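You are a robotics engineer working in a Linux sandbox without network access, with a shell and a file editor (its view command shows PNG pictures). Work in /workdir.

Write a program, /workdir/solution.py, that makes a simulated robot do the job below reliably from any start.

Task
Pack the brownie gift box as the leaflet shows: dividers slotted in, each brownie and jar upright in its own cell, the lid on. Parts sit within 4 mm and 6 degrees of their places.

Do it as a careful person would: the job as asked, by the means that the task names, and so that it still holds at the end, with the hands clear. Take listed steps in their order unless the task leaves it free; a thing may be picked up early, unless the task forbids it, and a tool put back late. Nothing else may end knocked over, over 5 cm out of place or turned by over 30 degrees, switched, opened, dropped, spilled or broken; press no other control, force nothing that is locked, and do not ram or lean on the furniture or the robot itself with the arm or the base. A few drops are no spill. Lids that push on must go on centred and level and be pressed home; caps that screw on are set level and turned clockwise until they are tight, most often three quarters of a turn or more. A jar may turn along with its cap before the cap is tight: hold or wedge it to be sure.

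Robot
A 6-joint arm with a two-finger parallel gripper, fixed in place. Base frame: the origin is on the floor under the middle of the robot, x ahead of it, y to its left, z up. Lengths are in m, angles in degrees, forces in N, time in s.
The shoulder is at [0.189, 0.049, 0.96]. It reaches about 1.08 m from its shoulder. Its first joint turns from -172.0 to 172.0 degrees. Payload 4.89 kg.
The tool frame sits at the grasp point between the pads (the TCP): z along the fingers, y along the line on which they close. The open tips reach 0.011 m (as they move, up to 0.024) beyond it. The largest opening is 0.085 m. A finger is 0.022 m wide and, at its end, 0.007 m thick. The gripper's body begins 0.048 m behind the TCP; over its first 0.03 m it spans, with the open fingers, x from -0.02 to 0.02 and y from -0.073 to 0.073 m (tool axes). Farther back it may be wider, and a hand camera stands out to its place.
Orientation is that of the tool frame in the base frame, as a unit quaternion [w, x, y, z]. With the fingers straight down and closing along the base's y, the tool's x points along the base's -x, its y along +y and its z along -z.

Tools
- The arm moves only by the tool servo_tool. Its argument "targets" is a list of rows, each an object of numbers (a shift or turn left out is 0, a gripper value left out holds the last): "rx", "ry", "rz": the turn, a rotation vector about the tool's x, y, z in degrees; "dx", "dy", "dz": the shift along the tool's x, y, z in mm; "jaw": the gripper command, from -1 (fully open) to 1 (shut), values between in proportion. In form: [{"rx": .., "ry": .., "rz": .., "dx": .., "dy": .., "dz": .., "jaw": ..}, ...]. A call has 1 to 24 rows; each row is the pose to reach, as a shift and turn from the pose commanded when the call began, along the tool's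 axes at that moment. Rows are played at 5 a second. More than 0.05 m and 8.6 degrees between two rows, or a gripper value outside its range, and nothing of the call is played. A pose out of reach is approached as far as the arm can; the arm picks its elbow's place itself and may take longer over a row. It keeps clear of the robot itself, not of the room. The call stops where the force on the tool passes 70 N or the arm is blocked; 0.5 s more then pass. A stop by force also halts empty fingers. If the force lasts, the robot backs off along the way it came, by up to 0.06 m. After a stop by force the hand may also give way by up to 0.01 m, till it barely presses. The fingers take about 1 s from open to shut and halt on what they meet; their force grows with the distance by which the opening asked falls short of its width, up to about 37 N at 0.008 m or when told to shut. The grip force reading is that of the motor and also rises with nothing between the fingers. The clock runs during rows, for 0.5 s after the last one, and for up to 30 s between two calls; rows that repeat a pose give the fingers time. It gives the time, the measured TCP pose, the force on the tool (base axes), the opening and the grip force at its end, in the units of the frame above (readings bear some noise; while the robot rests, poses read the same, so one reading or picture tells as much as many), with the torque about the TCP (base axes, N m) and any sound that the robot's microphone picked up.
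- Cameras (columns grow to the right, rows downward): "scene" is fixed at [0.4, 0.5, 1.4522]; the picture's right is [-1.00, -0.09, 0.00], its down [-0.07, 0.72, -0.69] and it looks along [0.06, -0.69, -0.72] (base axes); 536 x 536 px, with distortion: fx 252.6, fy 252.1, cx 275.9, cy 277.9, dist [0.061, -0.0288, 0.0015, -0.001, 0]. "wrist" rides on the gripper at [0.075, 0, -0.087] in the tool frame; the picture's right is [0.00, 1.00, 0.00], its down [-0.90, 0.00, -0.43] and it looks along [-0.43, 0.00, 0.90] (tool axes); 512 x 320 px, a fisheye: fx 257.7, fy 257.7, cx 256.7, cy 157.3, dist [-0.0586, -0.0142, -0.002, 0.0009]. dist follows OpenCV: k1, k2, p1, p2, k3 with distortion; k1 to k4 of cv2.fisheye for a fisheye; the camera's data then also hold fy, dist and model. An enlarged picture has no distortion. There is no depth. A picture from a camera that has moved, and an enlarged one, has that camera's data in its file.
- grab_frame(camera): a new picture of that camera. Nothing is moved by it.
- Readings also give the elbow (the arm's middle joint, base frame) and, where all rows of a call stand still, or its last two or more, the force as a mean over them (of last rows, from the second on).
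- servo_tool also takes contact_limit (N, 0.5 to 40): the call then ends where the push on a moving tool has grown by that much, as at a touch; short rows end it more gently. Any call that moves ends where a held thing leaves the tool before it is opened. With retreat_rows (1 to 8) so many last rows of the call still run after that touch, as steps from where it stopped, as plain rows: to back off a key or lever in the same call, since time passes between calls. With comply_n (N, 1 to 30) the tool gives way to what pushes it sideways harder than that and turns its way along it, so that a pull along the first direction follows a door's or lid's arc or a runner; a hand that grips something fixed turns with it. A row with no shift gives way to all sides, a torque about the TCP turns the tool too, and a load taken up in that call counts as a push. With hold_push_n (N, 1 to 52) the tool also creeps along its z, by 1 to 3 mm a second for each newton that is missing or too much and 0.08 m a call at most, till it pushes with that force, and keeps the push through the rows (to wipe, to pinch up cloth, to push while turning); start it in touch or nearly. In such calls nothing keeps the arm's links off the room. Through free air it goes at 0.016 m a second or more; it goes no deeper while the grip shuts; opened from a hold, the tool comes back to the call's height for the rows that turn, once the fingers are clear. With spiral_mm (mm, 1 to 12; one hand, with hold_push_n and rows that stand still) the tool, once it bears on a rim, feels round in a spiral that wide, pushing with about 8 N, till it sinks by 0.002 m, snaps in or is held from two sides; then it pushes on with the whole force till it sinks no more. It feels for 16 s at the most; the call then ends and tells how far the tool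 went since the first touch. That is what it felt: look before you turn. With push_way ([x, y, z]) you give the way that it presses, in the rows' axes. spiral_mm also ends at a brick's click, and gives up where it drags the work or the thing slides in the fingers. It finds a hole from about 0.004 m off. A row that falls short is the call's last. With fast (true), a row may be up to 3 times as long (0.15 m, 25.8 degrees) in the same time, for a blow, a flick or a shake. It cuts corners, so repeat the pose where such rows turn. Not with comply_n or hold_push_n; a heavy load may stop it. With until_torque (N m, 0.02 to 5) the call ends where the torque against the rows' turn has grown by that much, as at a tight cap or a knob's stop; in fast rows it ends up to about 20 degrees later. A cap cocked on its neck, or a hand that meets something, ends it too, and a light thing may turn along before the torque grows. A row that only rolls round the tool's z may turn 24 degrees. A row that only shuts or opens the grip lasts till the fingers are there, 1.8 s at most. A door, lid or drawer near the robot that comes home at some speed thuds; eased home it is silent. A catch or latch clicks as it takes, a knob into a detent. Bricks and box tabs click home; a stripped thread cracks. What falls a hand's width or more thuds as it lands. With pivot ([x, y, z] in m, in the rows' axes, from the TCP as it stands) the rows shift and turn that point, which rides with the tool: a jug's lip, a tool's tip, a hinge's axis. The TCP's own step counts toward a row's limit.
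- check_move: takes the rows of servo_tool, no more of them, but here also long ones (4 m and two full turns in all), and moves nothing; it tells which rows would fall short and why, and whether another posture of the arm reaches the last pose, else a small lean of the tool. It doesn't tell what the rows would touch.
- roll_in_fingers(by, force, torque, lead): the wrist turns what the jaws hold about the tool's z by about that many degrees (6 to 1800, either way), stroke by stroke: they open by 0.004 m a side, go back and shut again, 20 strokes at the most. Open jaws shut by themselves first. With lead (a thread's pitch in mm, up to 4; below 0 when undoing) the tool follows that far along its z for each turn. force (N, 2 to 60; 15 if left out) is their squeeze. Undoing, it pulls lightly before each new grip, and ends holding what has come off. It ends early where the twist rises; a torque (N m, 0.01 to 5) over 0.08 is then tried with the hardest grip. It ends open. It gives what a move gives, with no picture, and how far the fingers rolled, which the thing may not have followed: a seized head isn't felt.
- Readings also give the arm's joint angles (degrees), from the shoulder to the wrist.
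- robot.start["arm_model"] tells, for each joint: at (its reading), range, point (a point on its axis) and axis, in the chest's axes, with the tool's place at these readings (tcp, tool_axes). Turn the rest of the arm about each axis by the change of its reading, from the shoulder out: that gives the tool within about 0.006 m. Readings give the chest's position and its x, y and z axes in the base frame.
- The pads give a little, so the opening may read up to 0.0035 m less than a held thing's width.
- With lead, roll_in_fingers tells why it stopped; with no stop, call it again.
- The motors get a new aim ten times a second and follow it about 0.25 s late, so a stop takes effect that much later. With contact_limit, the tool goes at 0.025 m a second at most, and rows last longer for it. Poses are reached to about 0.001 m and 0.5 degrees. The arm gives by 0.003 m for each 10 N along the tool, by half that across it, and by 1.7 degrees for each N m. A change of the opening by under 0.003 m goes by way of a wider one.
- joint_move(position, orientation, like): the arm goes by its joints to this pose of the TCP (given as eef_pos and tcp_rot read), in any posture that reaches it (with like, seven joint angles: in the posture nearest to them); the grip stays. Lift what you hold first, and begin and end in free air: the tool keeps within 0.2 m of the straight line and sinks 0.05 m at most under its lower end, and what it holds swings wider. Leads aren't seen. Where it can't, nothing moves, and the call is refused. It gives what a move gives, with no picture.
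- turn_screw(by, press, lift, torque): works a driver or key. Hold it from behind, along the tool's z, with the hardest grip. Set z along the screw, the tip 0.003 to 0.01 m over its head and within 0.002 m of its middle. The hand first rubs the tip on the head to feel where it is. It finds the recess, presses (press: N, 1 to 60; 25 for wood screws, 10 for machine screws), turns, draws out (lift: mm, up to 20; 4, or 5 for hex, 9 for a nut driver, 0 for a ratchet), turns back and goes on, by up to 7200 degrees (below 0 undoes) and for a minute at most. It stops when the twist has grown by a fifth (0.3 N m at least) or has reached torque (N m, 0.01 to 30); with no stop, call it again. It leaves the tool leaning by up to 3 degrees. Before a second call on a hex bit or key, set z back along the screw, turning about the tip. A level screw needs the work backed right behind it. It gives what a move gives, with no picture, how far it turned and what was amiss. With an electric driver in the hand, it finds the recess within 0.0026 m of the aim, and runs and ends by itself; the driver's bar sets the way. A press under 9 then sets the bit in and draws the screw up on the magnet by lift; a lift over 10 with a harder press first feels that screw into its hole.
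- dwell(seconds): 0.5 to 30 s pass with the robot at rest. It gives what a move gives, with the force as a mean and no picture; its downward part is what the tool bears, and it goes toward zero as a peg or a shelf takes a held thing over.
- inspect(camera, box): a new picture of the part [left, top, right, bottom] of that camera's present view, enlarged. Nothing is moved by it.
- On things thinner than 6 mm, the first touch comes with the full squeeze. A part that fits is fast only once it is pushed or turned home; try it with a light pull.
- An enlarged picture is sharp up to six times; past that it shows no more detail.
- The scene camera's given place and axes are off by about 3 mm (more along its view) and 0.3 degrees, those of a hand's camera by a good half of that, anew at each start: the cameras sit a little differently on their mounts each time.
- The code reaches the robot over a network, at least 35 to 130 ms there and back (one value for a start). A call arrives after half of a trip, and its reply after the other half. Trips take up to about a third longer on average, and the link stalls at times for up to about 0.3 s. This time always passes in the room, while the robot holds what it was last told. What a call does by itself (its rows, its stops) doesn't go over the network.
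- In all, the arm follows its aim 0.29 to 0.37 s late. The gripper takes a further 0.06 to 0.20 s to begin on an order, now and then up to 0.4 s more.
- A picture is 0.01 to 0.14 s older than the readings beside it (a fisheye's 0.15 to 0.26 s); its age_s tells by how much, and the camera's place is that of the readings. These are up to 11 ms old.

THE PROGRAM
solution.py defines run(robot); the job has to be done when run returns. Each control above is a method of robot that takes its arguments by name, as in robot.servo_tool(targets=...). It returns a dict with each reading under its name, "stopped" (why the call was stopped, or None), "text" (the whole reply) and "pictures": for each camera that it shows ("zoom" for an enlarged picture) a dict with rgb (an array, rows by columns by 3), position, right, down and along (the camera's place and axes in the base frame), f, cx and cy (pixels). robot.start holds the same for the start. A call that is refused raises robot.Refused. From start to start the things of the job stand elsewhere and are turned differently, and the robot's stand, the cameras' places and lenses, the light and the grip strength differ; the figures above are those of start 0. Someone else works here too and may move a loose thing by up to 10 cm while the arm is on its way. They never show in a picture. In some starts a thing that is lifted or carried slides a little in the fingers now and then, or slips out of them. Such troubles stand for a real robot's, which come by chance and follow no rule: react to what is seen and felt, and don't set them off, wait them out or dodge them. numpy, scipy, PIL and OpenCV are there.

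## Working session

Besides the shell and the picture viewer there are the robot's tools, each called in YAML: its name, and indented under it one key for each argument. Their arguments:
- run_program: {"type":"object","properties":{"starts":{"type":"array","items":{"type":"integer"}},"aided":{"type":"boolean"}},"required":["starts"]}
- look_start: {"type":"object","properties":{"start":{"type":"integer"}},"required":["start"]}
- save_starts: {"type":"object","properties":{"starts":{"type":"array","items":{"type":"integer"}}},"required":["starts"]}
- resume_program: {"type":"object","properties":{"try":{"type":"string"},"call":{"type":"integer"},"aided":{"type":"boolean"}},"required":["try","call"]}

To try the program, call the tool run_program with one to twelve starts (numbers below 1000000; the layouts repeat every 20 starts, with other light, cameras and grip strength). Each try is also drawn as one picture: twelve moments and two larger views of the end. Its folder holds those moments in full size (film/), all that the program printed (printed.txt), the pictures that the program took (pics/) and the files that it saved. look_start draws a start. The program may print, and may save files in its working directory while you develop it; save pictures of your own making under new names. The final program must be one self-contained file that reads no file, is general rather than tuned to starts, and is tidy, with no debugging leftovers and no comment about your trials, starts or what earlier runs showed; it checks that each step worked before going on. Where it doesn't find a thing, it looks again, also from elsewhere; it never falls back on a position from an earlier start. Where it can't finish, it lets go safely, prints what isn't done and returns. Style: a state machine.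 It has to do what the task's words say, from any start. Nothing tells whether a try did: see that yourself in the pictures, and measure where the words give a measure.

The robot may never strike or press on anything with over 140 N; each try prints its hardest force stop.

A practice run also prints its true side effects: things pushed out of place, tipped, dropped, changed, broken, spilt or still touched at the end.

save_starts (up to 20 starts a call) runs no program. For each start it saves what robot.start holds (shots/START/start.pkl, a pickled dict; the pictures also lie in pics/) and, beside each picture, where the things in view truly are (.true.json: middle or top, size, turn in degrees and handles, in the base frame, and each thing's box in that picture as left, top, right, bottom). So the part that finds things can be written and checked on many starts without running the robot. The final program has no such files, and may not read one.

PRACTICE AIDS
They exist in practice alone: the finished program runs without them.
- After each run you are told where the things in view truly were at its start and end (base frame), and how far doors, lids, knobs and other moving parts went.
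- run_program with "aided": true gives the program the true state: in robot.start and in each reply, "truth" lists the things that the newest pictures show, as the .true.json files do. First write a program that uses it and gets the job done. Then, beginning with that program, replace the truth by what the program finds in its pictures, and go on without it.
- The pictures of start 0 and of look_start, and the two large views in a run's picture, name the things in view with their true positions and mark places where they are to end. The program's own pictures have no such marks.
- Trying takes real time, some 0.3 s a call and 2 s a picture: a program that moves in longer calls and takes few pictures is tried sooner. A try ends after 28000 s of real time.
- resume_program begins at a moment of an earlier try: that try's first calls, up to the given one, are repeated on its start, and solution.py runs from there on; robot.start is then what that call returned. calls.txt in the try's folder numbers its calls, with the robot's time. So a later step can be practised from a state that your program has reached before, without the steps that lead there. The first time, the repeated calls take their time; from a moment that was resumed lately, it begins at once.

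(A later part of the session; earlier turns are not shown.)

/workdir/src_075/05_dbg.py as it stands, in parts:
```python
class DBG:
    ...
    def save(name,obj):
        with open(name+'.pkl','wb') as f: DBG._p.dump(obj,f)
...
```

run_program:
  starts: [183,190,191,192,193,194,195,196,197,198,199]
  aided: false

```text
start 183: the program ran to its end; ended at 776 s after 640 calls; force stops 0; side effects: none; picture: runs/075_start183/film.png
truly, at the start (base frame, m): long gold divider middle [0.525, -0.156, 0.762], turned -59.0 degrees; long gold divider middle [0.494, -0.175, 0.762], turned -59.0 degrees; short gold divider middle [0.463, -0.193, 0.762], turned -59.0 degrees; short gold divider middle [0.432, -0.212, 0.762], turned -59.0 degrees; short gold divider middle [0.401, -0.23, 0.762], turned -59.0 degrees; toffee sauce jar middle [0.104, -0.397, 0.757], turned -53.0 degrees; toffee sauce jar middle [0.076, -0.568, 0.763], turned -157.0 degrees; toffee brownie middle [0.022, -0.661, 0.761], turned 13.0 degrees; toffee brownie middle [0.059, -0.749, 0.759], turned 26.0 degrees; toffee brownie middle [-0.096, -0.575, 0.755], turned -96.0 degrees; toffee brownie middle [0.163, -0.546, 0.761], turned 86.0 degrees; pistachio brownie middle [0.029, -0.481, 0.758], turned 108.0 degrees; pistachio brownie middle [0.201, -0.896, 0.755], turned -152.0 degrees; raspberry brownie middle [-0.052, -0.519, 0.755], turned 149.0 degrees; raspberry brownie middle [0.321, -0.613, 0.755], turned 144.0 degrees; blondie middle [0.236, -0.709, 0.761], turned -80.0 degrees
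truly, at the end (base frame, m): long gold divider middle [0.281, -0.407, 0.765], turned -135.0 degrees; long gold divider middle [0.316, -0.442, 0.765], turned -135.0 degrees; short gold divider middle [0.299, -0.424, 0.765], turned 135.0 degrees; short gold divider middle [0.264, -0.46, 0.765], turned -45.0 degrees; short gold divider middle [0.334, -0.389, 0.765], turned -45.0 degrees; toffee sauce jar middle [0.316, -0.406, 0.765], turned -56.0 degrees; toffee sauce jar middle [0.164, -0.491, 0.761], turned -22.0 degrees; toffee brownie middle [0.022, -0.661, 0.761], turned 13.0 degrees; toffee brownie middle [0.059, -0.749, 0.759], turned 26.0 degrees; toffee brownie middle [-0.096, -0.575, 0.755], turned -96.0 degrees; toffee brownie middle [0.159, -0.551, 0.761], turned 82.0 degrees; pistachio brownie middle [0.029, -0.481, 0.758], turned 108.0 degrees; pistachio brownie middle [0.201, -0.896, 0.755], turned -152.0 degrees; raspberry brownie middle [-0.052, -0.519, 0.755], turned 149.0 degrees; raspberry brownie middle [0.321, -0.613, 0.755], turned 144.0 degrees; blondie middle [0.236, -0.709, 0.761], turned -80.0 degrees
Setback in grasp (short divider due): stopped in row 6: the held thing left the tool; the commanded pose is now the measured one.
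Setback in carry (jar due): stopped in row 10: the held thing left the tool; the commanded pose is now the measured one.
Setback in search (jar due): the part is nowhere to be seen.
Setback in search (jar due): the part is nowhere to be seen.
Setback in search (jar due): the part is nowhere to be seen.
Setback in search (jar due): the part is nowhere to be seen.
Setback in search (jar due): the part is nowhere to be seen.
Setback in search (jar due): the part is nowhere to be seen.
Setback in search (jar due): the part is nowhere to be seen.
Setback in search (jar due): the part is nowhere to be seen.
Setback in search (jar due): the part is nowhere to be seen.
Setback in search (jar due): the part is nowhere to be seen.
Setback in search (jar due): the part is nowhere to be seen.
Not done: jar, toffee brownie, toffee brownie, toffee brownie, toffee brownie, pistachio brownie, pistachio brownie, raspberry brownie, raspberry brownie, blondie, blondie, lid

start 190: the program ran to its end; ended at 639 s after 553 calls; force stops 0; side effects: none; picture: runs/075_start190/film.png
truly, at the start (base frame, m): long gold divider middle [0.502, 0.288, 0.762], turned -14.0 degrees; long gold divider middle [0.493, 0.253, 0.762], turned -14.0 degrees; short gold divider middle [0.484, 0.219, 0.762], turned -14.0 degrees; short gold divider middle [0.475, 0.184, 0.762], turned -14.0 degrees; short gold divider middle [0.466, 0.149, 0.762], turned -14.0 degrees; toffee sauce jar middle [0.423, -0.075, 0.757], turned -71.0 degrees; toffee sauce jar middle [0.401, -0.237, 0.757], turned 17.0 degrees; toffee brownie middle [0.53, -0.348, 0.761], turned -173.0 degrees; toffee brownie middle [0.719, -0.408, 0.761], turned 174.0 degrees; toffee brownie middle [0.401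, -0.349, 0.755], turned 79.0 degrees; toffee brownie middle [0.477, -0.453, 0.758], turned 146.0 degrees; pistachio brownie middle [0.565, -0.194, 0.761], turned 37.0 degrees; pistachio brownie middle [0.432, -0.15, 0.757], turned -151.0 degrees; raspberry brownie middle [0.601, -0.364, 0.761], turned 4.0 degrees; raspberry brownie middle [0.495, -0.25, 0.761], turned 74.0 degrees; blondie middle [0.624, -0.457, 0.755], turned 101.0 degrees
truly, at the end (base frame, m): long gold divider middle [0.535, -0.04, 0.765], turned -90.0 degrees; long gold divider middle [0.585, -0.04, 0.765], turned -90.0 degrees; short gold divider middle [0.561, -0.039, 0.765], turned 0.0 degrees; short gold divider middle [0.56, -0.089, 0.765], turned 0.0 degrees; short gold divider middle [0.561, 0.01, 0.765], turned 0.0 degrees; toffee sauce jar middle [0.562, -0.015, 0.765], turned -71.0 degrees; toffee sauce jar middle [0.56, -0.065, 0.765], turned 20.0 degrees; toffee brownie middle [0.612, -0.016, 0.763], turned 180.0 degrees; toffee brownie middle [0.561, 0.036, 0.763], turned 89.0 degrees; toffee brownie middle [0.51, -0.065, 0.763], turned 89.0 degrees; toffee brownie middle [0.56, -0.114, 0.763], turned 179.0 degrees; pistachio brownie middle [0.512, -0.016, 0.763], turned -1.0 degrees; pistachio brownie middle [0.61, -0.066, 0.763], turned 180.0 degrees; raspberry brownie middle [0.612, 0.034, 0.763], turned 0.0 degrees; raspberry brownie middle [0.51, -0.114, 0.763], turned 90.0 degrees; blondie middle [0.51, 0.035, 0.763], turned 90.0 degrees
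The box is packed and its lid is on.

start 191: the program ran to its end; ended at 691 s after 549 calls; force stops 0; side effects: none; picture: runs/075_start191/film.png
truly, at the start (base frame, m): long gold divider middle [0.557, 0.146, 0.762], turned -6.0 degrees; long gold divider middle [0.553, 0.111, 0.762], turned -6.0 degrees; short gold divider middle [0.549, 0.075, 0.762], turned -6.0 degrees; short gold divider middle [0.545, 0.039, 0.762], turned -6.0 degrees; short gold divider middle [0.541, 0.003, 0.762], turned -6.0 degrees; toffee sauce jar middle [0.738, -0.207, 0.757], turned -159.0 degrees; toffee sauce jar middle [0.746, -0.618, 0.757], turned 89.0 degrees; toffee brownie middle [0.586, -0.337, 0.76], turned -10.0 degrees; toffee brownie middle [0.52, -0.443, 0.761], turned 96.0 degrees; toffee brownie middle [0.437, -0.474, 0.755], turned 95.0 degrees; toffee brownie middle [0.483, -0.241, 0.757], turned -59.0 degrees; pistachio brownie middle [0.538, -0.581, 0.76], turned 74.0 degrees; pistachio brownie middle [0.741, -0.397, 0.761], turned -14.0 degrees; raspberry brownie middle [0.629, -0.617, 0.755], turned 80.0 degrees; raspberry brownie middle [0.603, -0.557, 0.761], turned 5.0 degrees; blondie middle [0.879, -0.546, 0.755], turned -171.0 degrees
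truly, at the end (base frame, m): long gold divider middle [0.586, -0.19, 0.765], turned -90.0 degrees; long gold divider middle [0.636, -0.189, 0.765], turned -90.0 degrees; short gold divider middle [0.611, -0.24, 0.765], turned 0.0 degrees; short gold divider middle [0.611, -0.14, 0.765], turned 0.0 degrees; toffee sauce jar middle [0.611, -0.164, 0.765], turned -157.0 degrees; toffee sauce jar middle [0.61, -0.214, 0.765], turned 92.0 degrees; toffee brownie middle [0.611, -0.265, 0.763], turned 2.0 degrees; toffee brownie middle [0.56, -0.215, 0.763], turned 90.0 degrees; toffee brownie middle [0.661, -0.165, 0.763], turned 90.0 degrees; toffee brownie middle [0.611, -0.115, 0.763], turned 1.0 degrees; pistachio brownie middle [0.561, -0.165, 0.763], turned 0.0 degrees; pistachio brownie middle [0.661, -0.214, 0.763], turned -1.0 degrees; raspberry brownie middle [0.561, -0.264, 0.763], turned 90.0 degrees; raspberry brownie middle [0.661, -0.114, 0.763], turned 1.0 degrees; blondie middle [0.56, -0.115, 0.763], turned -177.0 degrees; blondie middle [0.661, -0.264, 0.763], turned -180.0 degrees
The box is packed and its lid is on.

start 192: the program ran to its end; ended at 641 s after 556 calls; force stops 0; side effects: none; picture: runs/075_start192/film.png
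truly, at the start (base frame, m): long gold divider middle [0.464, 0.275, 0.762], turned 7.0 degrees; long gold divider middle [0.468, 0.24, 0.762], turned 7.0 degrees; short gold divider middle [0.473, 0.204, 0.762], turned 7.0 degrees; short gold divider middle [0.477, 0.168, 0.762], turned 7.0 degrees; short gold divider middle [0.481, 0.132, 0.762], turned 7.0 degrees; toffee sauce jar middle [0.494, -0.363, 0.763], turned 1.0 degrees; toffee sauce jar middle [0.356, -0.007, 0.757], turned -62.0 degrees; toffee brownie middle [0.358, -0.473, 0.755], turned 100.0 degrees; toffee brownie middle [0.637, -0.248, 0.761], turned 65.0 degrees; toffee brownie middle [0.724, -0.453, 0.755], turned -54.0 degrees; toffee brownie middle [0.493, -0.299, 0.761], turned 77.0 degrees; pistachio brownie middle [0.673, 0.011, 0.755], turned -119.0 degrees; pistachio brownie middle [0.539, -0.192, 0.761], turned -24.0 degrees; raspberry brownie middle [0.336, -0.214, 0.755], turned -120.0 degrees; raspberry brownie middle [0.63, -0.46, 0.755], turned 85.0 degrees; blondie middle [0.673, -0.066, 0.755], turned -126.0 degrees
truly, at the end (base frame, m): long gold divider middle [0.486, -0.041, 0.765], turned 90.0 degrees; long gold divider middle [0.536, -0.041, 0.765], turned 90.0 degrees; short gold divider middle [0.511, -0.041, 0.765], turned 0.0 degrees; short gold divider middle [0.51, -0.091, 0.765], turned 0.0 degrees; short gold divider middle [0.511, 0.009, 0.765], turned 0.0 degrees; toffee sauce jar middle [0.511, -0.015, 0.765], turned 5.0 degrees; toffee sauce jar middle [0.511, -0.066, 0.765], turned -61.0 degrees; toffee brownie middle [0.51, -0.116, 0.763], turned 90.0 degrees; toffee brownie middle [0.459, -0.065, 0.763], turned 90.0 degrees; toffee brownie middle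 [0.512, 0.034, 0.763], turned -90.0 degrees; toffee brownie middle [0.561, -0.016, 0.763], turned 91.0 degrees; pistachio brownie middle [0.561, -0.067, 0.763], turned -90.0 degrees; pistachio brownie middle [0.46, -0.016, 0.763], turned -90.0 degrees; raspberry brownie middle [0.56, 0.033, 0.763], turned -90.0 degrees; raspberry brownie middle [0.46, -0.115, 0.763], turned 91.0 degrees; blondie middle [0.46, 0.034, 0.763], turned -91.0 degrees
The box is packed and its lid is on.

start 193: the program ran to its end; ended at 722 s after 579 calls; force stops 0; side effects: none; picture: runs/075_start193/film.png
truly, at the start (base frame, m): long gold divider middle [0.522, 0.231, 0.762], turned -4.0 degrees; long gold divider middle [0.52, 0.195, 0.762], turned -4.0 degrees; short gold divider middle [0.517, 0.159, 0.762], turned -4.0 degrees; short gold divider middle [0.515, 0.123, 0.762], turned -4.0 degrees; short gold divider middle [0.512, 0.087, 0.762], turned -4.0 degrees; toffee sauce jar middle [0.781, -0.061, 0.757], turned -18.0 degrees; toffee sauce jar middle [0.607, -0.516, 0.757], turned -47.0 degrees; toffee brownie middle [0.441, -0.473, 0.755], turned -179.0 degrees; toffee brownie middle [0.449, -0.404, 0.755], turned 170.0 degrees; toffee brownie middle [0.72, -0.382, 0.761], turned -119.0 degrees; toffee brownie middle [0.443, -0.181, 0.755], turned 171.0 degrees; pistachio brownie middle [0.449, -0.077, 0.755], turned -66.0 degrees; pistachio brownie middle [0.76, -0.194, 0.755], turned -92.0 degrees; raspberry brownie middle [0.451, -0.286, 0.755], turned -171.0 degrees; raspberry brownie middle [0.765, -0.294, 0.761], turned 43.0 degrees; blondie middle [0.685, -0.474, 0.761], turned -12.0 degrees
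truly, at the end (base frame, m): long gold divider middle [0.586, -0.092, 0.765], turned -90.0 degrees; long gold divider middle [0.636, -0.092, 0.765], turned -90.0 degrees; short gold divider middle [0.612, -0.091, 0.765], turned 0.0 degrees; short gold divider middle [0.611, -0.141, 0.765], turned 0.0 degrees; short gold divider middle [0.611, -0.041, 0.765], turned 0.0 degrees; toffee sauce jar middle [0.612, -0.066, 0.765], turned -20.0 degrees; toffee sauce jar middle [0.612, -0.116, 0.765], turned -51.0 degrees; toffee brownie middle [0.661, -0.066, 0.763], turned 180.0 degrees; toffee brownie middle [0.613, -0.017, 0.763], turned 90.0 degrees; toffee brownie middle [0.611, -0.167, 0.763], turned 178.0 degrees; toffee brownie middle [0.562, -0.115, 0.763], turned 180.0 degrees; pistachio brownie middle [0.562, -0.066, 0.763], turned -91.0 degrees; pistachio brownie middle [0.66, -0.116, 0.763], turned -89.0 degrees; raspberry brownie middle [0.661, -0.015, 0.763], turned -180.0 degrees; raspberry brownie middle [0.561, -0.165, 0.763], turned 1.0 degrees; blondie middle [0.662, -0.167, 0.763], turned 0.0 degrees
Setback in grasp (lid due): the fingers did not close on the part.
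The box is packed and its lid is on.

start 194: the program ran to its end; ended at 638 s after 547 calls; force stops 0; side effects: none; picture: runs/075_start194/film.png
truly, at the start (base frame, m): long gold divider middle [0.478, 0.176, 0.762], turned 3.0 degrees; long gold divider middle [0.48, 0.141, 0.762], turned 3.0 degrees; short gold divider middle [0.482, 0.105, 0.762], turned 3.0 degrees; short gold divider middle [0.484, 0.069, 0.762], turned 3.0 degrees; short gold divider middle [0.486, 0.033, 0.762], turned 3.0 degrees; toffee sauce jar middle [0.417, -0.242, 0.757], turned -34.0 degrees; toffee sauce jar middle [0.653, -0.486, 0.763], turned -176.0 degrees; toffee brownie middle [0.393, -0.327, 0.755], turned -21.0 degrees; toffee brownie middle [0.404, -0.169, 0.755], turned -155.0 degrees; toffee brownie middle [0.586, -0.53, 0.76], turned 9.0 degrees; toffee brownie middle [0.789, -0.552, 0.755], turned 128.0 degrees; pistachio brownie middle [0.554, -0.412, 0.761], turned 11.0 degrees; pistachio brownie middle [0.634, -0.293, 0.76], turned 14.0 degrees; raspberry brownie middle [0.708, -0.374, 0.761], turned 50.0 degrees; raspberry brownie middle [0.745, -0.083, 0.755], turned 162.0 degrees; blondie middle [0.719, -0.164, 0.755], turned 147.0 degrees
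truly, at the end (base frame, m): long gold divider middle [0.534, -0.14, 0.765], turned 90.0 degrees; long gold divider middle [0.584, -0.14, 0.765], turned 90.0 degrees; short gold divider middle [0.559, -0.141, 0.765], turned 0.0 degrees; short gold divider middle [0.56, -0.19, 0.765], turned 0.0 degrees; short gold divider middle [0.559, -0.09, 0.765], turned 0.0 degrees; toffee sauce jar middle [0.559, -0.165, 0.765], turned -36.0 degrees; toffee sauce jar middle [0.56, -0.115, 0.765], turned -175.0 degrees; toffee brownie middle [0.609, -0.115, 0.763], turned -1.0 degrees; toffee brownie middle [0.51, -0.165, 0.763], turned 177.0 degrees; toffee brownie middle [0.558, -0.214, 0.763], turned 0.0 degrees; toffee brownie middle [0.561, -0.065, 0.763], turned 90.0 degrees; pistachio brownie middle [0.61, -0.165, 0.763], turned -2.0 degrees; pistachio brownie middle [0.509, -0.114, 0.763], turned 90.0 degrees; raspberry brownie middle [0.509, -0.214, 0.763], turned 89.0 degrees; raspberry brownie middle [0.61, -0.065, 0.763], turned 180.0 degrees; blondie middle [0.512, -0.066, 0.763], turned 180.0 degrees
The box is packed and its lid is on.

start 195: the program ran to its end; ended at 711 s after 595 calls; force stops 0; side effects: none; picture: runs/075_start195/film.png
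truly, at the start (base frame, m): long gold divider middle [0.578, 0.253, 0.762], turned -6.0 degrees; long gold divider middle [0.575, 0.217, 0.762], turned -6.0 degrees; short gold divider middle [0.571, 0.182, 0.762], turned -6.0 degrees; short gold divider middle [0.568, 0.146, 0.762], turned -6.0 degrees; short gold divider middle [0.564, 0.11, 0.762], turned -6.0 degrees; toffee sauce jar middle [0.674, -0.354, 0.763], turned 112.0 degrees; toffee sauce jar middle [0.808, -0.16, 0.757], turned 52.0 degrees; toffee brownie middle [0.896, -0.509, 0.755], turned -40.0 degrees; toffee brownie middle [0.508, -0.036, 0.755], turned -4.0 degrees; toffee brownie middle [0.505, -0.25, 0.758], turned -21.0 degrees; toffee brownie middle [0.616, -0.512, 0.755], turned 134.0 degrees; pistachio brownie middle [0.649, -0.26, 0.761], turned -165.0 degrees; pistachio brownie middle [0.508, -0.499, 0.755], turned -129.0 degrees; raspberry brownie middle [0.718, -0.509, 0.755], turned 168.0 degrees; raspberry brownie middle [0.536, -0.118, 0.757], turned -169.0 degrees; blondie middle [0.793, -0.302, 0.761], turned 11.0 degrees
truly, at the end (base frame, m): long gold divider middle [0.636, -0.091, 0.765], turned -90.0 degrees; long gold divider middle [0.686, -0.091, 0.765], turned -90.0 degrees; short gold divider middle [0.661, -0.091, 0.765], turned 0.0 degrees; short gold divider middle [0.661, -0.141, 0.765], turned 0.0 degrees; short gold divider middle [0.661, -0.041, 0.765], turned 0.0 degrees; toffee sauce jar middle [0.661, -0.118, 0.765], turned 115.0 degrees; toffee sauce jar middle [0.661, -0.067, 0.765], turned 54.0 degrees; toffee brownie middle [0.662, -0.168, 0.763], turned -90.0 degrees; toffee brownie middle [0.71, -0.066, 0.763], turned -1.0 degrees; toffee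 brownie middle [0.612, -0.118, 0.763], turned 1.0 degrees; toffee brownie middle [0.66, -0.015, 0.763], turned 177.0 degrees; pistachio brownie middle [0.71, -0.116, 0.763], turned -180.0 degrees; pistachio brownie middle [0.611, -0.066, 0.763], turned -178.0 degrees; raspberry brownie middle [0.612, -0.167, 0.763], turned -178.0 degrees; raspberry brownie middle [0.71, -0.016, 0.763], turned 179.0 degrees; blondie middle [0.611, -0.017, 0.763], turned 0.0 degrees
The box is packed and its lid is on.

start 196: the program ran to its end; ended at 690 s after 549 calls; force stops 0; side effects: none; picture: runs/075_start196/film.png
truly, at the start (base frame, m): long gold divider middle [0.625, 0.198, 0.762], turned 8.0 degrees; long gold divider middle [0.63, 0.162, 0.762], turned 8.0 degrees; short gold divider middle [0.636, 0.126, 0.762], turned 8.0 degrees; short gold divider middle [0.641, 0.091, 0.762], turned 8.0 degrees; short gold divider middle [0.646, 0.055, 0.762], turned 8.0 degrees; toffee sauce jar middle [0.884, -0.543, 0.757], turned 166.0 degrees; toffee sauce jar middle [0.491, -0.062, 0.757], turned -75.0 degrees; toffee brownie middle [0.598, -0.429, 0.761], turned -53.0 degrees; toffee brownie middle [0.729, -0.36, 0.761], turned -158.0 degrees; toffee brownie middle [0.504, -0.154, 0.755], turned -178.0 degrees; toffee brownie middle [0.653, -0.301, 0.761], turned 46.0 degrees; pistachio brownie middle [0.508, -0.225, 0.755], turned 116.0 degrees; pistachio brownie middle [0.786, -0.559, 0.755], turned 94.0 degrees; raspberry brownie middle [0.796, -0.357, 0.761], turned -172.0 degrees; raspberry brownie middle [0.792, -0.451, 0.761], turned -149.0 degrees; blondie middle [0.811, -0.251, 0.755], turned 81.0 degrees
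truly, at the end (base frame, m): long gold divider middle [0.635, -0.14, 0.765], turned 90.0 degrees; long gold divider middle [0.685, -0.141, 0.765], turned 90.0 degrees; short gold divider middle [0.66, -0.141, 0.765], turned 0.0 degrees; short gold divider middle [0.66, -0.191, 0.765], turned -1.0 degrees; short gold divider middle [0.661, -0.09, 0.765], turned 0.0 degrees; toffee sauce jar middle [0.66, -0.166, 0.765], turned 166.0 degrees; toffee sauce jar middle [0.661, -0.115, 0.765], turned -78.0 degrees; toffee brownie middle [0.662, -0.066, 0.763], turned -3.0 degrees; toffee brownie middle [0.61, -0.164, 0.763], turned 178.0 degrees; toffee brownie middle [0.711, -0.116, 0.763], turned -178.0 degrees; toffee brownie middle [0.659, -0.216, 0.763], turned -2.0 degrees; pistachio brownie middle [0.71, -0.166, 0.763], turned 90.0 degrees; pistachio brownie middle [0.611, -0.114, 0.763], turned 179.0 degrees; raspberry brownie middle [0.712, -0.068, 0.763], turned 179.0 degrees; raspberry brownie middle [0.609, -0.214, 0.763], turned 179.0 degrees; blondie middle [0.71, -0.217, 0.763], turned 88.0 degrees
The box is packed and its lid is on.

start 197: the program ran to its end; ended at 673 s after 554 calls; force stops 0; side effects: none; picture: runs/075_start197/film.png
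truly, at the start (base frame, m): long gold divider middle [0.536, 0.297, 0.762], turned 20.0 degrees; long gold divider middle [0.548, 0.263, 0.762], turned 20.0 degrees; short gold divider middle [0.56, 0.229, 0.762], turned 20.0 degrees; short gold divider middle [0.572, 0.195, 0.762], turned 20.0 degrees; short gold divider middle [0.585, 0.161, 0.762], turned 20.0 degrees; toffee sauce jar middle [0.758, -0.026, 0.757], turned 91.0 degrees; toffee sauce jar middle [0.597, -0.281, 0.763], turned -179.0 degrees; toffee brownie middle [0.686, -0.468, 0.755], turned 31.0 degrees; toffee brownie middle [0.445, -0.142, 0.755], turned 124.0 degrees; toffee brownie middle [0.556, -0.469, 0.755], turned -22.0 degrees; toffee brownie middle [0.683, -0.304, 0.761], turned -103.0 degrees; pistachio brownie middle [0.69, -0.365, 0.761], turned -90.0 degrees; pistachio brownie middle [0.456, -0.24, 0.757], turned 149.0 degrees; raspberry brownie middle [0.476, -0.393, 0.759], turned 14.0 degrees; raspberry brownie middle [0.77, -0.214, 0.761], turned -39.0 degrees; blondie middle [0.771, -0.111, 0.755], turned -28.0 degrees
truly, at the end (base frame, m): long gold divider middle [0.586, -0.041, 0.765], turned 90.0 degrees; long gold divider middle [0.636, -0.041, 0.765], turned 90.0 degrees; short gold divider middle [0.611, -0.042, 0.765], turned 0.0 degrees; short gold divider middle [0.611, -0.091, 0.765], turned 0.0 degrees; short gold divider middle [0.611, 0.009, 0.765], turned 0.0 degrees; toffee sauce jar middle [0.61, -0.016, 0.765], turned 93.0 degrees; toffee sauce jar middle [0.611, -0.066, 0.765], turned -174.0 degrees; toffee brownie middle [0.611, 0.036, 0.763], turned 0.0 degrees; toffee brownie middle [0.661, -0.016, 0.763], turned 92.0 degrees; toffee brownie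 middle [0.61, -0.115, 0.763], turned 3.0 degrees; toffee brownie middle [0.56, -0.066, 0.763], turned 178.0 degrees; pistachio brownie middle [0.66, -0.066, 0.763], turned -91.0 degrees; pistachio brownie middle [0.561, -0.016, 0.763], turned 179.0 degrees; raspberry brownie middle [0.661, 0.035, 0.763], turned 2.0 degrees; raspberry brownie middle [0.561, -0.116, 0.763], turned 0.0 degrees; blondie middle [0.562, 0.034, 0.763], turned 1.0 degrees
The box is packed and its lid is on.

start 198: the program ran to its end; ended at 688 s after 568 calls; force stops 0; side effects: none; picture: runs/075_start198/film.png
truly, at the start (base frame, m): long gold divider middle [0.581, 0.279, 0.762], turned 34.0 degrees; long gold divider middle [0.601, 0.249, 0.762], turned 34.0 degrees; short gold divider middle [0.622, 0.22, 0.762], turned 34.0 degrees; short gold divider middle [0.642, 0.19, 0.762], turned 34.0 degrees; short gold divider middle [0.662, 0.16, 0.762], turned 34.0 degrees; toffee sauce jar middle [0.486, -0.247, 0.757], turned 48.0 degrees; toffee sauce jar middle [0.643, -0.219, 0.763], turned -95.0 degrees; toffee brownie middle [0.57, -0.458, 0.755], turned 172.0 degrees; toffee brownie middle [0.5, 0.044, 0.755], turned 129.0 degrees; toffee brownie middle [0.5, -0.469, 0.755], turned -61.0 degrees; toffee brownie middle [0.83, -0.347, 0.761], turned 41.0 degrees; pistachio brownie middle [0.753, -0.284, 0.761], turned 89.0 degrees; pistachio brownie middle [0.528, -0.359, 0.76], turned 90.0 degrees; raspberry brownie middle [0.571, -0.268, 0.761], turned 93.0 degrees; raspberry brownie middle [0.501, -0.107, 0.755], turned -145.0 degrees; blondie middle [0.89, -0.43, 0.755], turned 58.0 degrees
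truly, at the end (base frame, m): long gold divider middle [0.634, -0.041, 0.765], turned 90.0 degrees; long gold divider middle [0.684, -0.041, 0.765], turned 90.0 degrees; short gold divider middle [0.659, -0.041, 0.765], turned 0.0 degrees; short gold divider middle [0.659, -0.091, 0.765], turned 0.0 degrees; short gold divider middle [0.659, 0.009, 0.765], turned 0.0 degrees; toffee sauce jar middle [0.658, -0.066, 0.765], turned 49.0 degrees; toffee sauce jar middle [0.659, -0.017, 0.765], turned -98.0 degrees; toffee brownie middle [0.661, 0.033, 0.763], turned -178.0 degrees; toffee brownie middle [0.71, -0.014, 0.763], turned 89.0 degrees; toffee brownie middle [0.661, -0.114, 0.763], turned -92.0 degrees; toffee brownie middle [0.609, -0.064, 0.763], turned 2.0 degrees; pistachio brownie middle [0.61, -0.014, 0.763], turned 88.0 degrees; pistachio brownie middle [0.709, -0.064, 0.763], turned 90.0 degrees; raspberry brownie middle [0.71, 0.034, 0.763], turned 90.0 degrees; raspberry brownie middle [0.608, -0.113, 0.763], turned 179.0 degrees; blondie middle [0.609, 0.035, 0.763], turned 90.0 degrees
The box is packed and its lid is on.

start 199: the program ran to its end; ended at 674 s after 573 calls; force stops 0; side effects: none; picture: runs/075_start199/film.png
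truly, at the start (base frame, m): long gold divider middle [0.536, 0.181, 0.762], turned 20.0 degrees; long gold divider middle [0.548, 0.148, 0.762], turned 20.0 degrees; short gold divider middle [0.561, 0.114, 0.762], turned 20.0 degrees; short gold divider middle [0.574, 0.08, 0.762], turned 20.0 degrees; short gold divider middle [0.586, 0.046, 0.762], turned 20.0 degrees; toffee sauce jar middle [0.781, -0.351, 0.763], turned -95.0 degrees; toffee sauce jar middle [0.611, -0.555, 0.757], turned 121.0 degrees; toffee brownie middle [0.504, -0.538, 0.759], turned -178.0 degrees; toffee brownie middle [0.473, -0.146, 0.755], turned -12.0 degrees; toffee brownie middle [0.796, -0.088, 0.755], turned -119.0 degrees; toffee brownie middle [0.741, -0.475, 0.761], turned -158.0 degrees; pistachio brownie middle [0.792, -0.221, 0.755], turned 71.0 degrees; pistachio brownie middle [0.468, -0.439, 0.758], turned -102.0 degrees; raspberry brownie middle [0.465, -0.251, 0.755], turned -13.0 degrees; raspberry brownie middle [0.596, -0.308, 0.761], turned 75.0 degrees; blondie middle [0.601, -0.481, 0.761], turned 90.0 degrees
truly, at the end (base frame, m): long gold divider middle [0.585, -0.14, 0.765], turned 90.0 degrees; long gold divider middle [0.635, -0.141, 0.765], turned 90.0 degrees; short gold divider middle [0.61, -0.14, 0.765], turned 0.0 degrees; short gold divider middle [0.61, -0.191, 0.765], turned 0.0 degrees; short gold divider middle [0.611, -0.091, 0.765], turned 0.0 degrees; toffee sauce jar middle [0.611, -0.115, 0.765], turned -100.0 degrees; toffee sauce jar middle [0.611, -0.166, 0.765], turned 123.0 degrees; toffee brownie middle [0.61, -0.216, 0.763], turned -177.0 degrees; toffee brownie middle [0.66, -0.116, 0.763], turned 0.0 degrees; toffee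 brownie middle [0.61, -0.066, 0.763], turned 177.0 degrees; toffee brownie middle [0.562, -0.165, 0.763], turned -178.0 degrees; pistachio brownie middle [0.561, -0.116, 0.763], turned 91.0 degrees; pistachio brownie middle [0.66, -0.165, 0.763], turned -90.0 degrees; raspberry brownie middle [0.662, -0.065, 0.763], turned 0.0 degrees; raspberry brownie middle [0.561, -0.216, 0.763], turned 88.0 degrees; blondie middle [0.561, -0.065, 0.763], turned 88.0 degrees
Setback in locate (blondie due): the part is not where it was.
The box is packed and its lid is on.
```

```bash
cd /workdir && python3 - <<'E'
from PIL import Image, ImageDraw
import glob
sh=Image.new('RGB',(480*4,330*3))
for i,s in enumerate(range(190,200)):
    im=Image.open(f'runs/075_start{s}/film.png').convert('RGB').crop((780,600,1140,850)).resize((480,330)); ImageDraw.Draw(im).text((3,3),str(s),fill=(255,0,0)); sh.paste(im,((i%4)*480,(i//4)*330))
sh.save('v/end075.png')
fs=sorted(glob.glob('runs/075_start183/pics/*.png'),key=lambda f:int(f.split('/')[-1].split('_')[0]))
print(len(fs),[f.split('/')[-1][:-4] for f in fs[30:70]])
sel=fs[36:48]
sh=Image.new('RGB',(480*4,400*3))
for i,f in enumerate(sel):
    im=Image.open(f).convert('RGB'); im.thumbnail((480,400)); ImageDraw.Draw(im).text((3,3),f.split('/')[-1],fill=(255,0,0)); sh.paste(im,((i%4)*480,(i//4)*400))
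sh.save('v/s183c.png')
E
grep -n "def map_strays" -A28 src/70_bench.py | cut -d- -f2-; grep -n "def find_strays" -A22 src/65_find.py | cut -d- -f2-; grep -n "def map_sweets" -A22 src/70_bench.py | cut -d- -f2-
```

```text
139 ['162_zoom', '169_zoom', '174_zoom', '178_zoom', '202_zoom', '213_zoom', '217_zoom', '227_zoom', '237_zoom', '242_zoom', '251_zoom', '262_zoom', '271_zoom', '275_zoom', '280_zoom', '290_zoom', '295_zoom', '301_zoom', '302_zoom', '306_zoom', '311_zoom', '324_zoom', '328_zoom', '333_zoom', '337_zoom', '341_zoom', '345_zoom', '350_zoom', '354_zoom', '358_zoom', '362_zoom', '366_zoom', '371_zoom', '375_zoom', '379_zoom', '383_zoom', '387_zoom', '392_zoom', '396_zoom', '400_zoom']
156:    def map_strays(self, views):
        """Takes a closer look at whatever these views show on the table that the map lacks."""
        for place in find_strays(views, self.chart(0, 3 * MM), self.white, self.room.blocks(skip=["table"])):
            closer = []
            for yaw in (45, -45):
                if all(block.distance(place[:3, 3]) > 10 * MM for part in self.room.parts for block in part.blocks):
                    closer += self.glance((inv(self.table) @ place)[:2, 3], 0.07, 0.26, yaw)
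                    self.map_sweets(closer)
            if len(closer) == 2:
                self.map_toppled(closer, place)

    def map_toppled(self, views, place):
        blocks = self.screens() + [block for part in self.room.parts for block in part.blocks]
        fits = {part: part.fit_unknown(views, blocks) for part in (Toppled("jar", place), Toppled("brownie", place))}
        part = max(fits, key=lambda part: fits[part].evidence())
        DBG.log('      toppled', [(q.kind, round(f.support(), 2), round(f.evidence()), round(lean(f.pose))) for q, f in fits.items()], DBG.P(fits[part].pose))  # DBG
        if fits[part].evidence() > 15 and not self.taken(part.at(fits[part].pose)):
            self.room.parts.append(part.at(fits[part].pose))

    def gold_maps(self, views):
        """The gold in these views that no known thing accounts for."""
        known = [block for part in (*self.room.parts, *self.packed()) for block in part.blocks]
        return [GoldMap(view, self.white, known + self.room.fixtures["leaflet"]) for view in views]

    def map_fallen(self, views, kind):
        """Enters a divider that these views show anywhere, up to the height of one standing on the box."""
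        charts = [self.chart(height * MM, 3 * MM) for height in range(2, 65, 15)]
        guess = find_fallen(self.gold_maps(views), charts, kind)
        if guess:
217:def find_strays(views, chart, white, blocks):
    """Places on the chart where something brown or golden shows that the blocks do not account for."""
    warm, count = 0, 0
    blocks = [Block(block.frame, block.half + 4 * MM) for block in blocks]
    for view in views:
        image, valid = view.flatten(chart, blocks)
        warm = warm + valid * ((tints(image) - white) @ (1, -1) > 0.25)
        count = count + valid
    share = cv2.blur(warm / np.maximum(count, 1), (int(30 * MM / chart.step),) * 2)
    DBG.log('      strays', [(round(score, 2), np.round(place[:2, 3], 3)) for score, place in peaks(share[None], chart, [0], 0.06, 4)])  # DBG
    return [place for score, place in peaks(share[None], chart, [0], 0.06, 4) if score > 0.3]


def find_lodged(before, after, box, kind):
    """A sweet at the patch of the box in which two views from the same place differ, or None."""
    chart = Chart(box @ shift(z=8 * MM), (-0.12, 0.12), (-0.145, 0.145), MM)
    (old, old_valid), (new, new_valid) = before.flatten(chart), after.flatten(chart)
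    grain = [cv2.blur(np.abs(image - cv2.medianBlur(image, 5)).mean(-1), (11, 11)) for image in (old, new)]
    change = cv2.blur(new - old, (3, 3))
    changed = (np.abs(tints(change)).max(-1) > 0.1) | (np.abs(change).min(-1) > 0.5) | (grain[1] > 0.02 + 2 * grain[0])
    changed = cv2.morphologyEx((changed & old_valid & new_valid).astype(np.float32), cv2.MORPH_OPEN, np.ones((5, 5)))
    DBG.mask = changed  # DBG
    share = cv2.blur(changed, (35, 35)) * (np.abs(chart.local[..., :2]) < BOX_HALF).all(-1)
142:    def map_sweets(self, views, sure=()):
        """Checks the mapped parts that these views show, other than the sure ones, and enters new sweets."""
        for part in list(self.room.parts):
            showing = [view for view in views if view.sees(part.top(), self.screens()).mean() > 0.85
                       and unit(view.eye - part.pose[:3, 3])[2] > 0.5]
            if showing and part not in sure and not isinstance(part, Divider):
                self.remeasure(part, showing)
        self.room.parts += find_sweets(views, self.chart(0.034, 1.5 * MM), self.white, self.screens(), self.room.parts)

    def map_lid(self, views):
        if not self.mapped("lid"):
            charts = [self.chart(Lid.height + share * RIM_HEIGHT, 3 * MM) for share in (0, 0.5, 1)]
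            self.room.parts += find_lid(views, charts, self.screens())

    def map_strays(self, views):
        """Takes a closer look at whatever these views show on the table that the map lacks."""
        for place in find_strays(views, self.chart(0, 3 * MM), self.white, self.room.blocks(skip=["table"])):
            closer = []
            for yaw in (45, -45):
                if all(block.distance(place[:3, 3]) > 10 * MM for part in self.room.parts for block in part.blocks):
                    closer += self.glance((inv(self.table) @ place)[:2, 3], 0.07, 0.26, yaw)
                    self.map_sweets(closer)
            if len(closer) == 2:
```

View /workdir/v/end075.png

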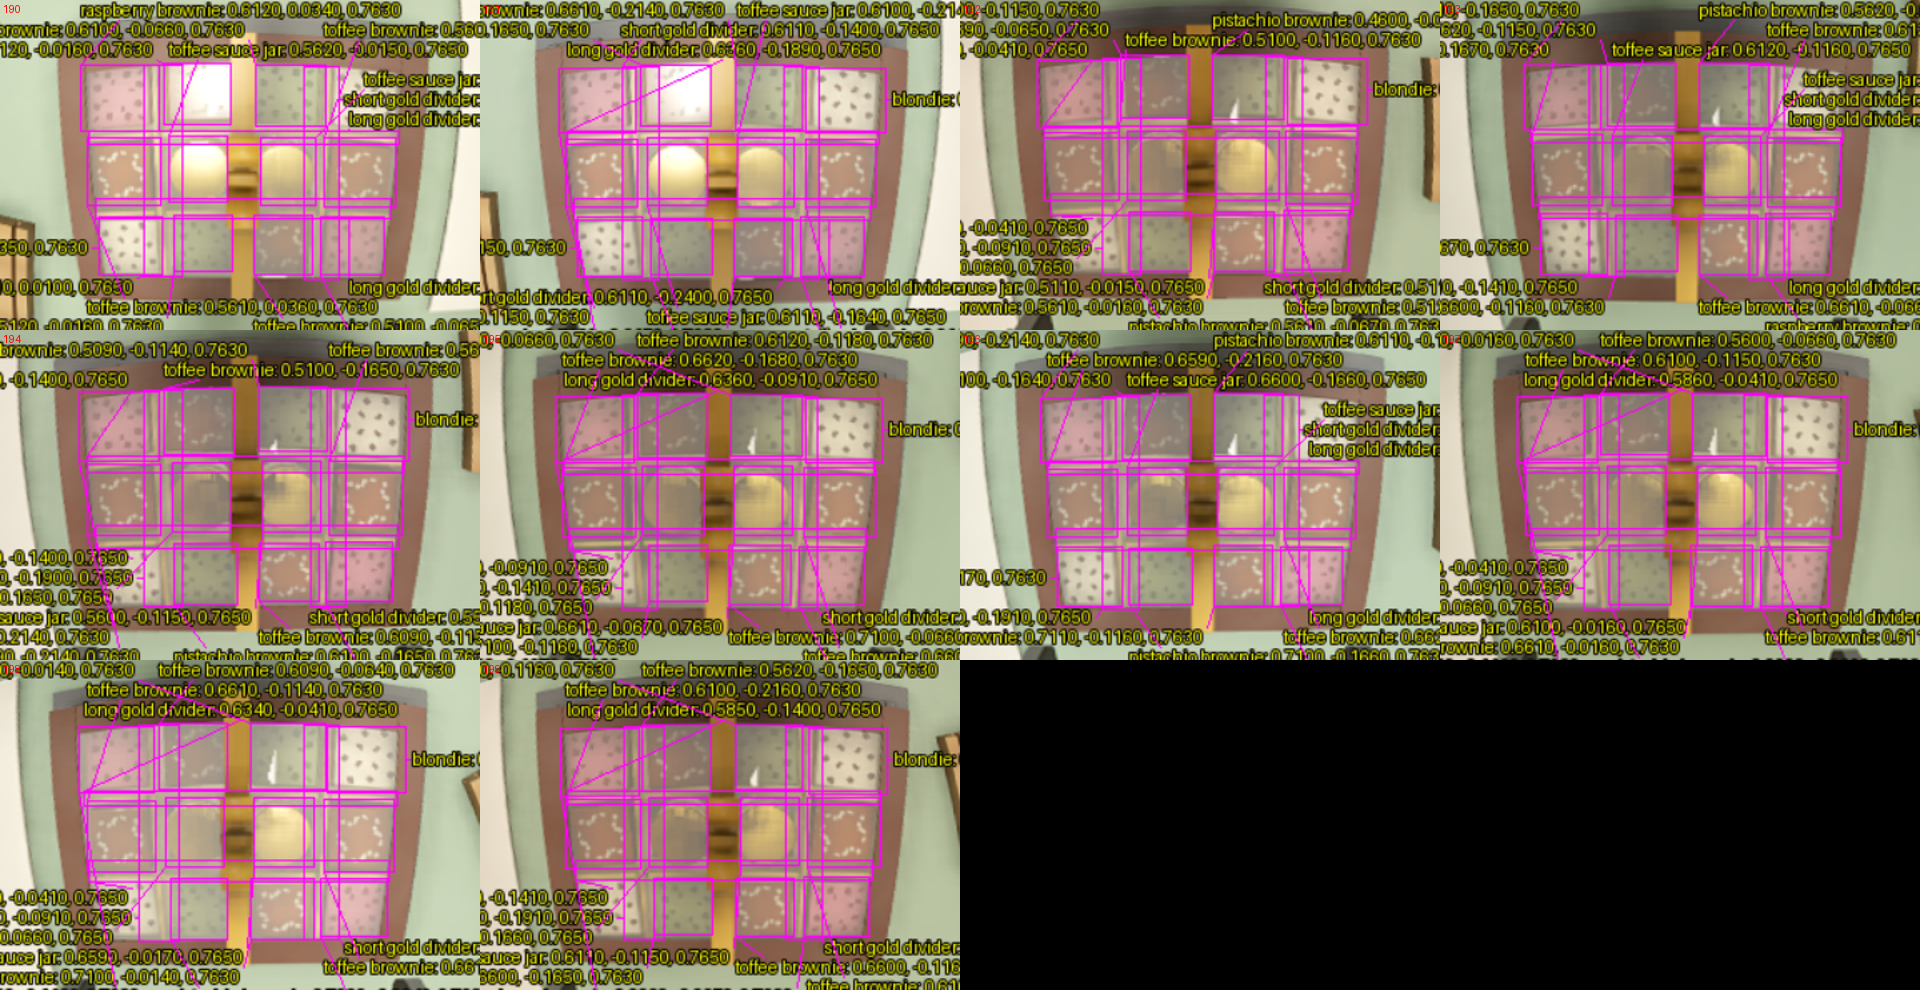

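View /workdir/v/s183c.png

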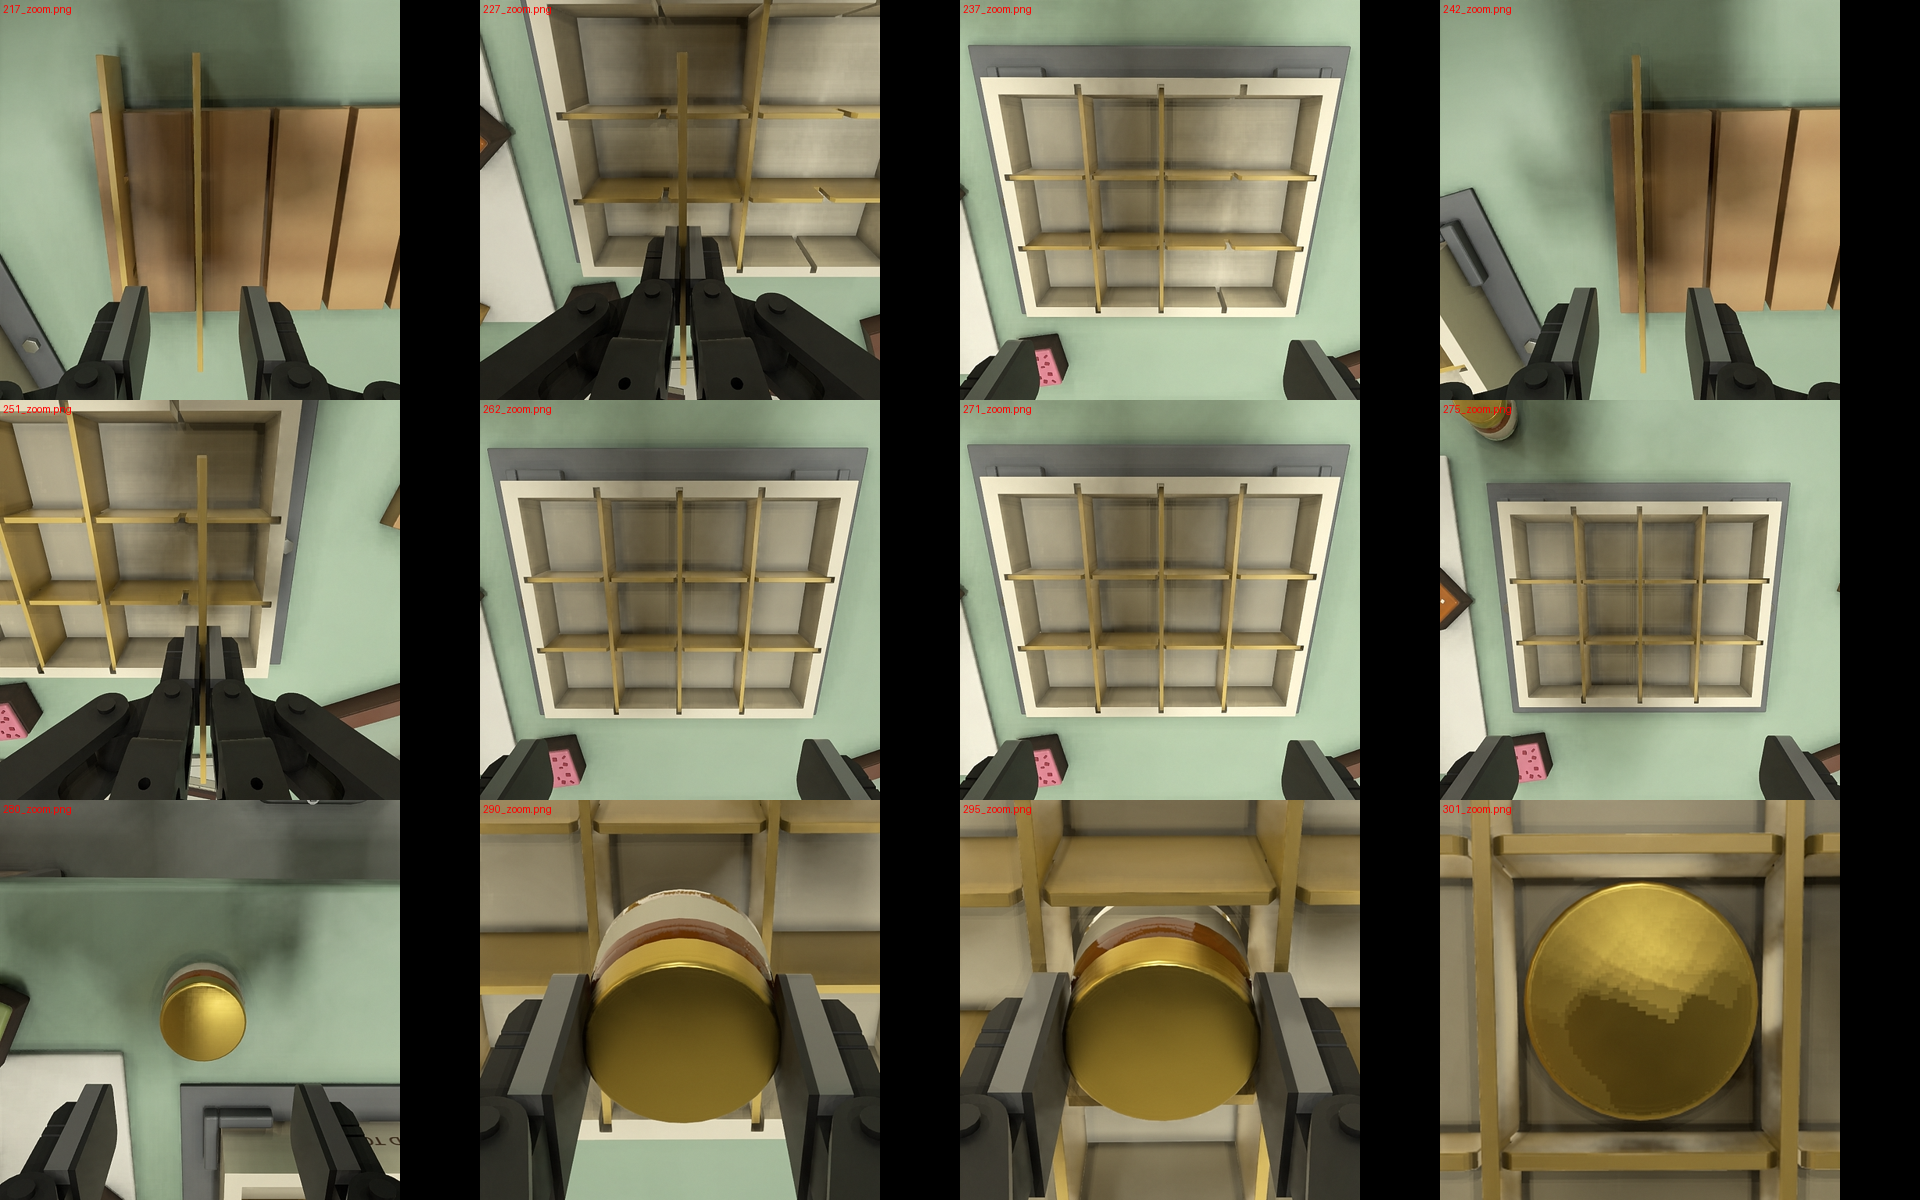

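```bash
cd /workdir && python3 - <<'E'
from PIL import Image, ImageDraw
import glob
fs=sorted(glob.glob('runs/075_start183/pics/*.png'),key=lambda f:int(f.split('/')[-1].split('_')[0]))
sel=fs[50:62]
sh=Image.new('RGB',(480*4,480*3))
for i,f in enumerate(sel):
    im=Image.open(f).convert('RGB'); im.thumbnail((480,480)); ImageDraw.Draw(im).text((3,3),f.split('/')[-1],fill=(255,0,0)); sh.paste(im,((i%4)*480,(i//4)*480))
sh.save('v/s183d.png')
E
grep -n "def screens" -A6 src/70_bench.py; grep -n "def taken" -A8 src/70_bench.py; grep -n "def set_box" -A16 src/70_bench.py
```

```text
66:    def screens(self):
67-        """The fixtures that can hide a part."""
68-        return self.room.blocks(skip=["table", "walls", "jig", *self.room.parts])
69-
70-    def set_box(self, box):
71-        self.box, self.table = box, box @ shift(z=-RIM_HEIGHT)
72-        self.room.hub = box @ shift(-0.04, 0, 0.1)
204:    def taken(self, part):
205-        """Whether a mapped part already fills the place of this one; a fallen divider may lean on it."""
206-        return any(other.blocks[0].distance(part.blocks[0].frame[:3, 3]) < 12 * MM
207-                   for other in self.room.parts if not isinstance(other, Fallen))
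208-
209-    def map_bare_table(self, views):
210-        """Notes the places around the box where there is plain table to stand a sweet on."""
211-        chart = Chart(self.table, (-0.22, 0.3), (-0.45, 0.45), 5 * MM)
212-        plain = cv2.blur(bare_table(views, chart, self.white), (15, 15), borderType=cv2.BORDER_CONSTANT) > 0.9
70:    def set_box(self, box):
71-        self.box, self.table = box, box @ shift(z=-RIM_HEIGHT)
72-        self.room.hub = box @ shift(-0.04, 0, 0.1)
73-        self.room.fixtures.update(
74-            table=[Block.between((-0.22, -1, -0.04), (1, 1, 0), self.table)],
75-            jig=[Block.between((*-BOX_HALF - margin, 0), (*BOX_HALF + margin, height), self.table)
76-                 for margin, height in ((10 * MM, 16 * MM), (22 * MM, 5 * MM))],
77-            box=[Block.between((*-BOX_HALF, -RIM_HEIGHT), (*BOX_HALF, 0), box)])
78-
79-    def confirm_box(self, guess):
80-        """Looks at a supposed place of the box from above; tells whether the box is there."""
81-        if guess[:3, 0] @ (guess[:3, 3] - self.arm.kinematics.foot) < 0:
82-            guess = guess @ turn(z=180)
83-        self.go(sighting(apply(guess, (0.04, -0.03, 0)), 0.42, heading(guess), 22, 18), FULL_OPENING)
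84-        view = self.arm.look(apply(guess, corners([*BOX_HALF + 0.03, 0])))
85-        (_, place), = find_box([view], Chart(guess, (-0.15, 0.15), (-0.17, 0.17), 2 * MM), np.arange(-9, 9.1, 1.5))
86-        fit = Fit([view], box_outline(False), place, (5, 5, 3, 0.01, 0.01, 2), (4, 3, 1.5))
```

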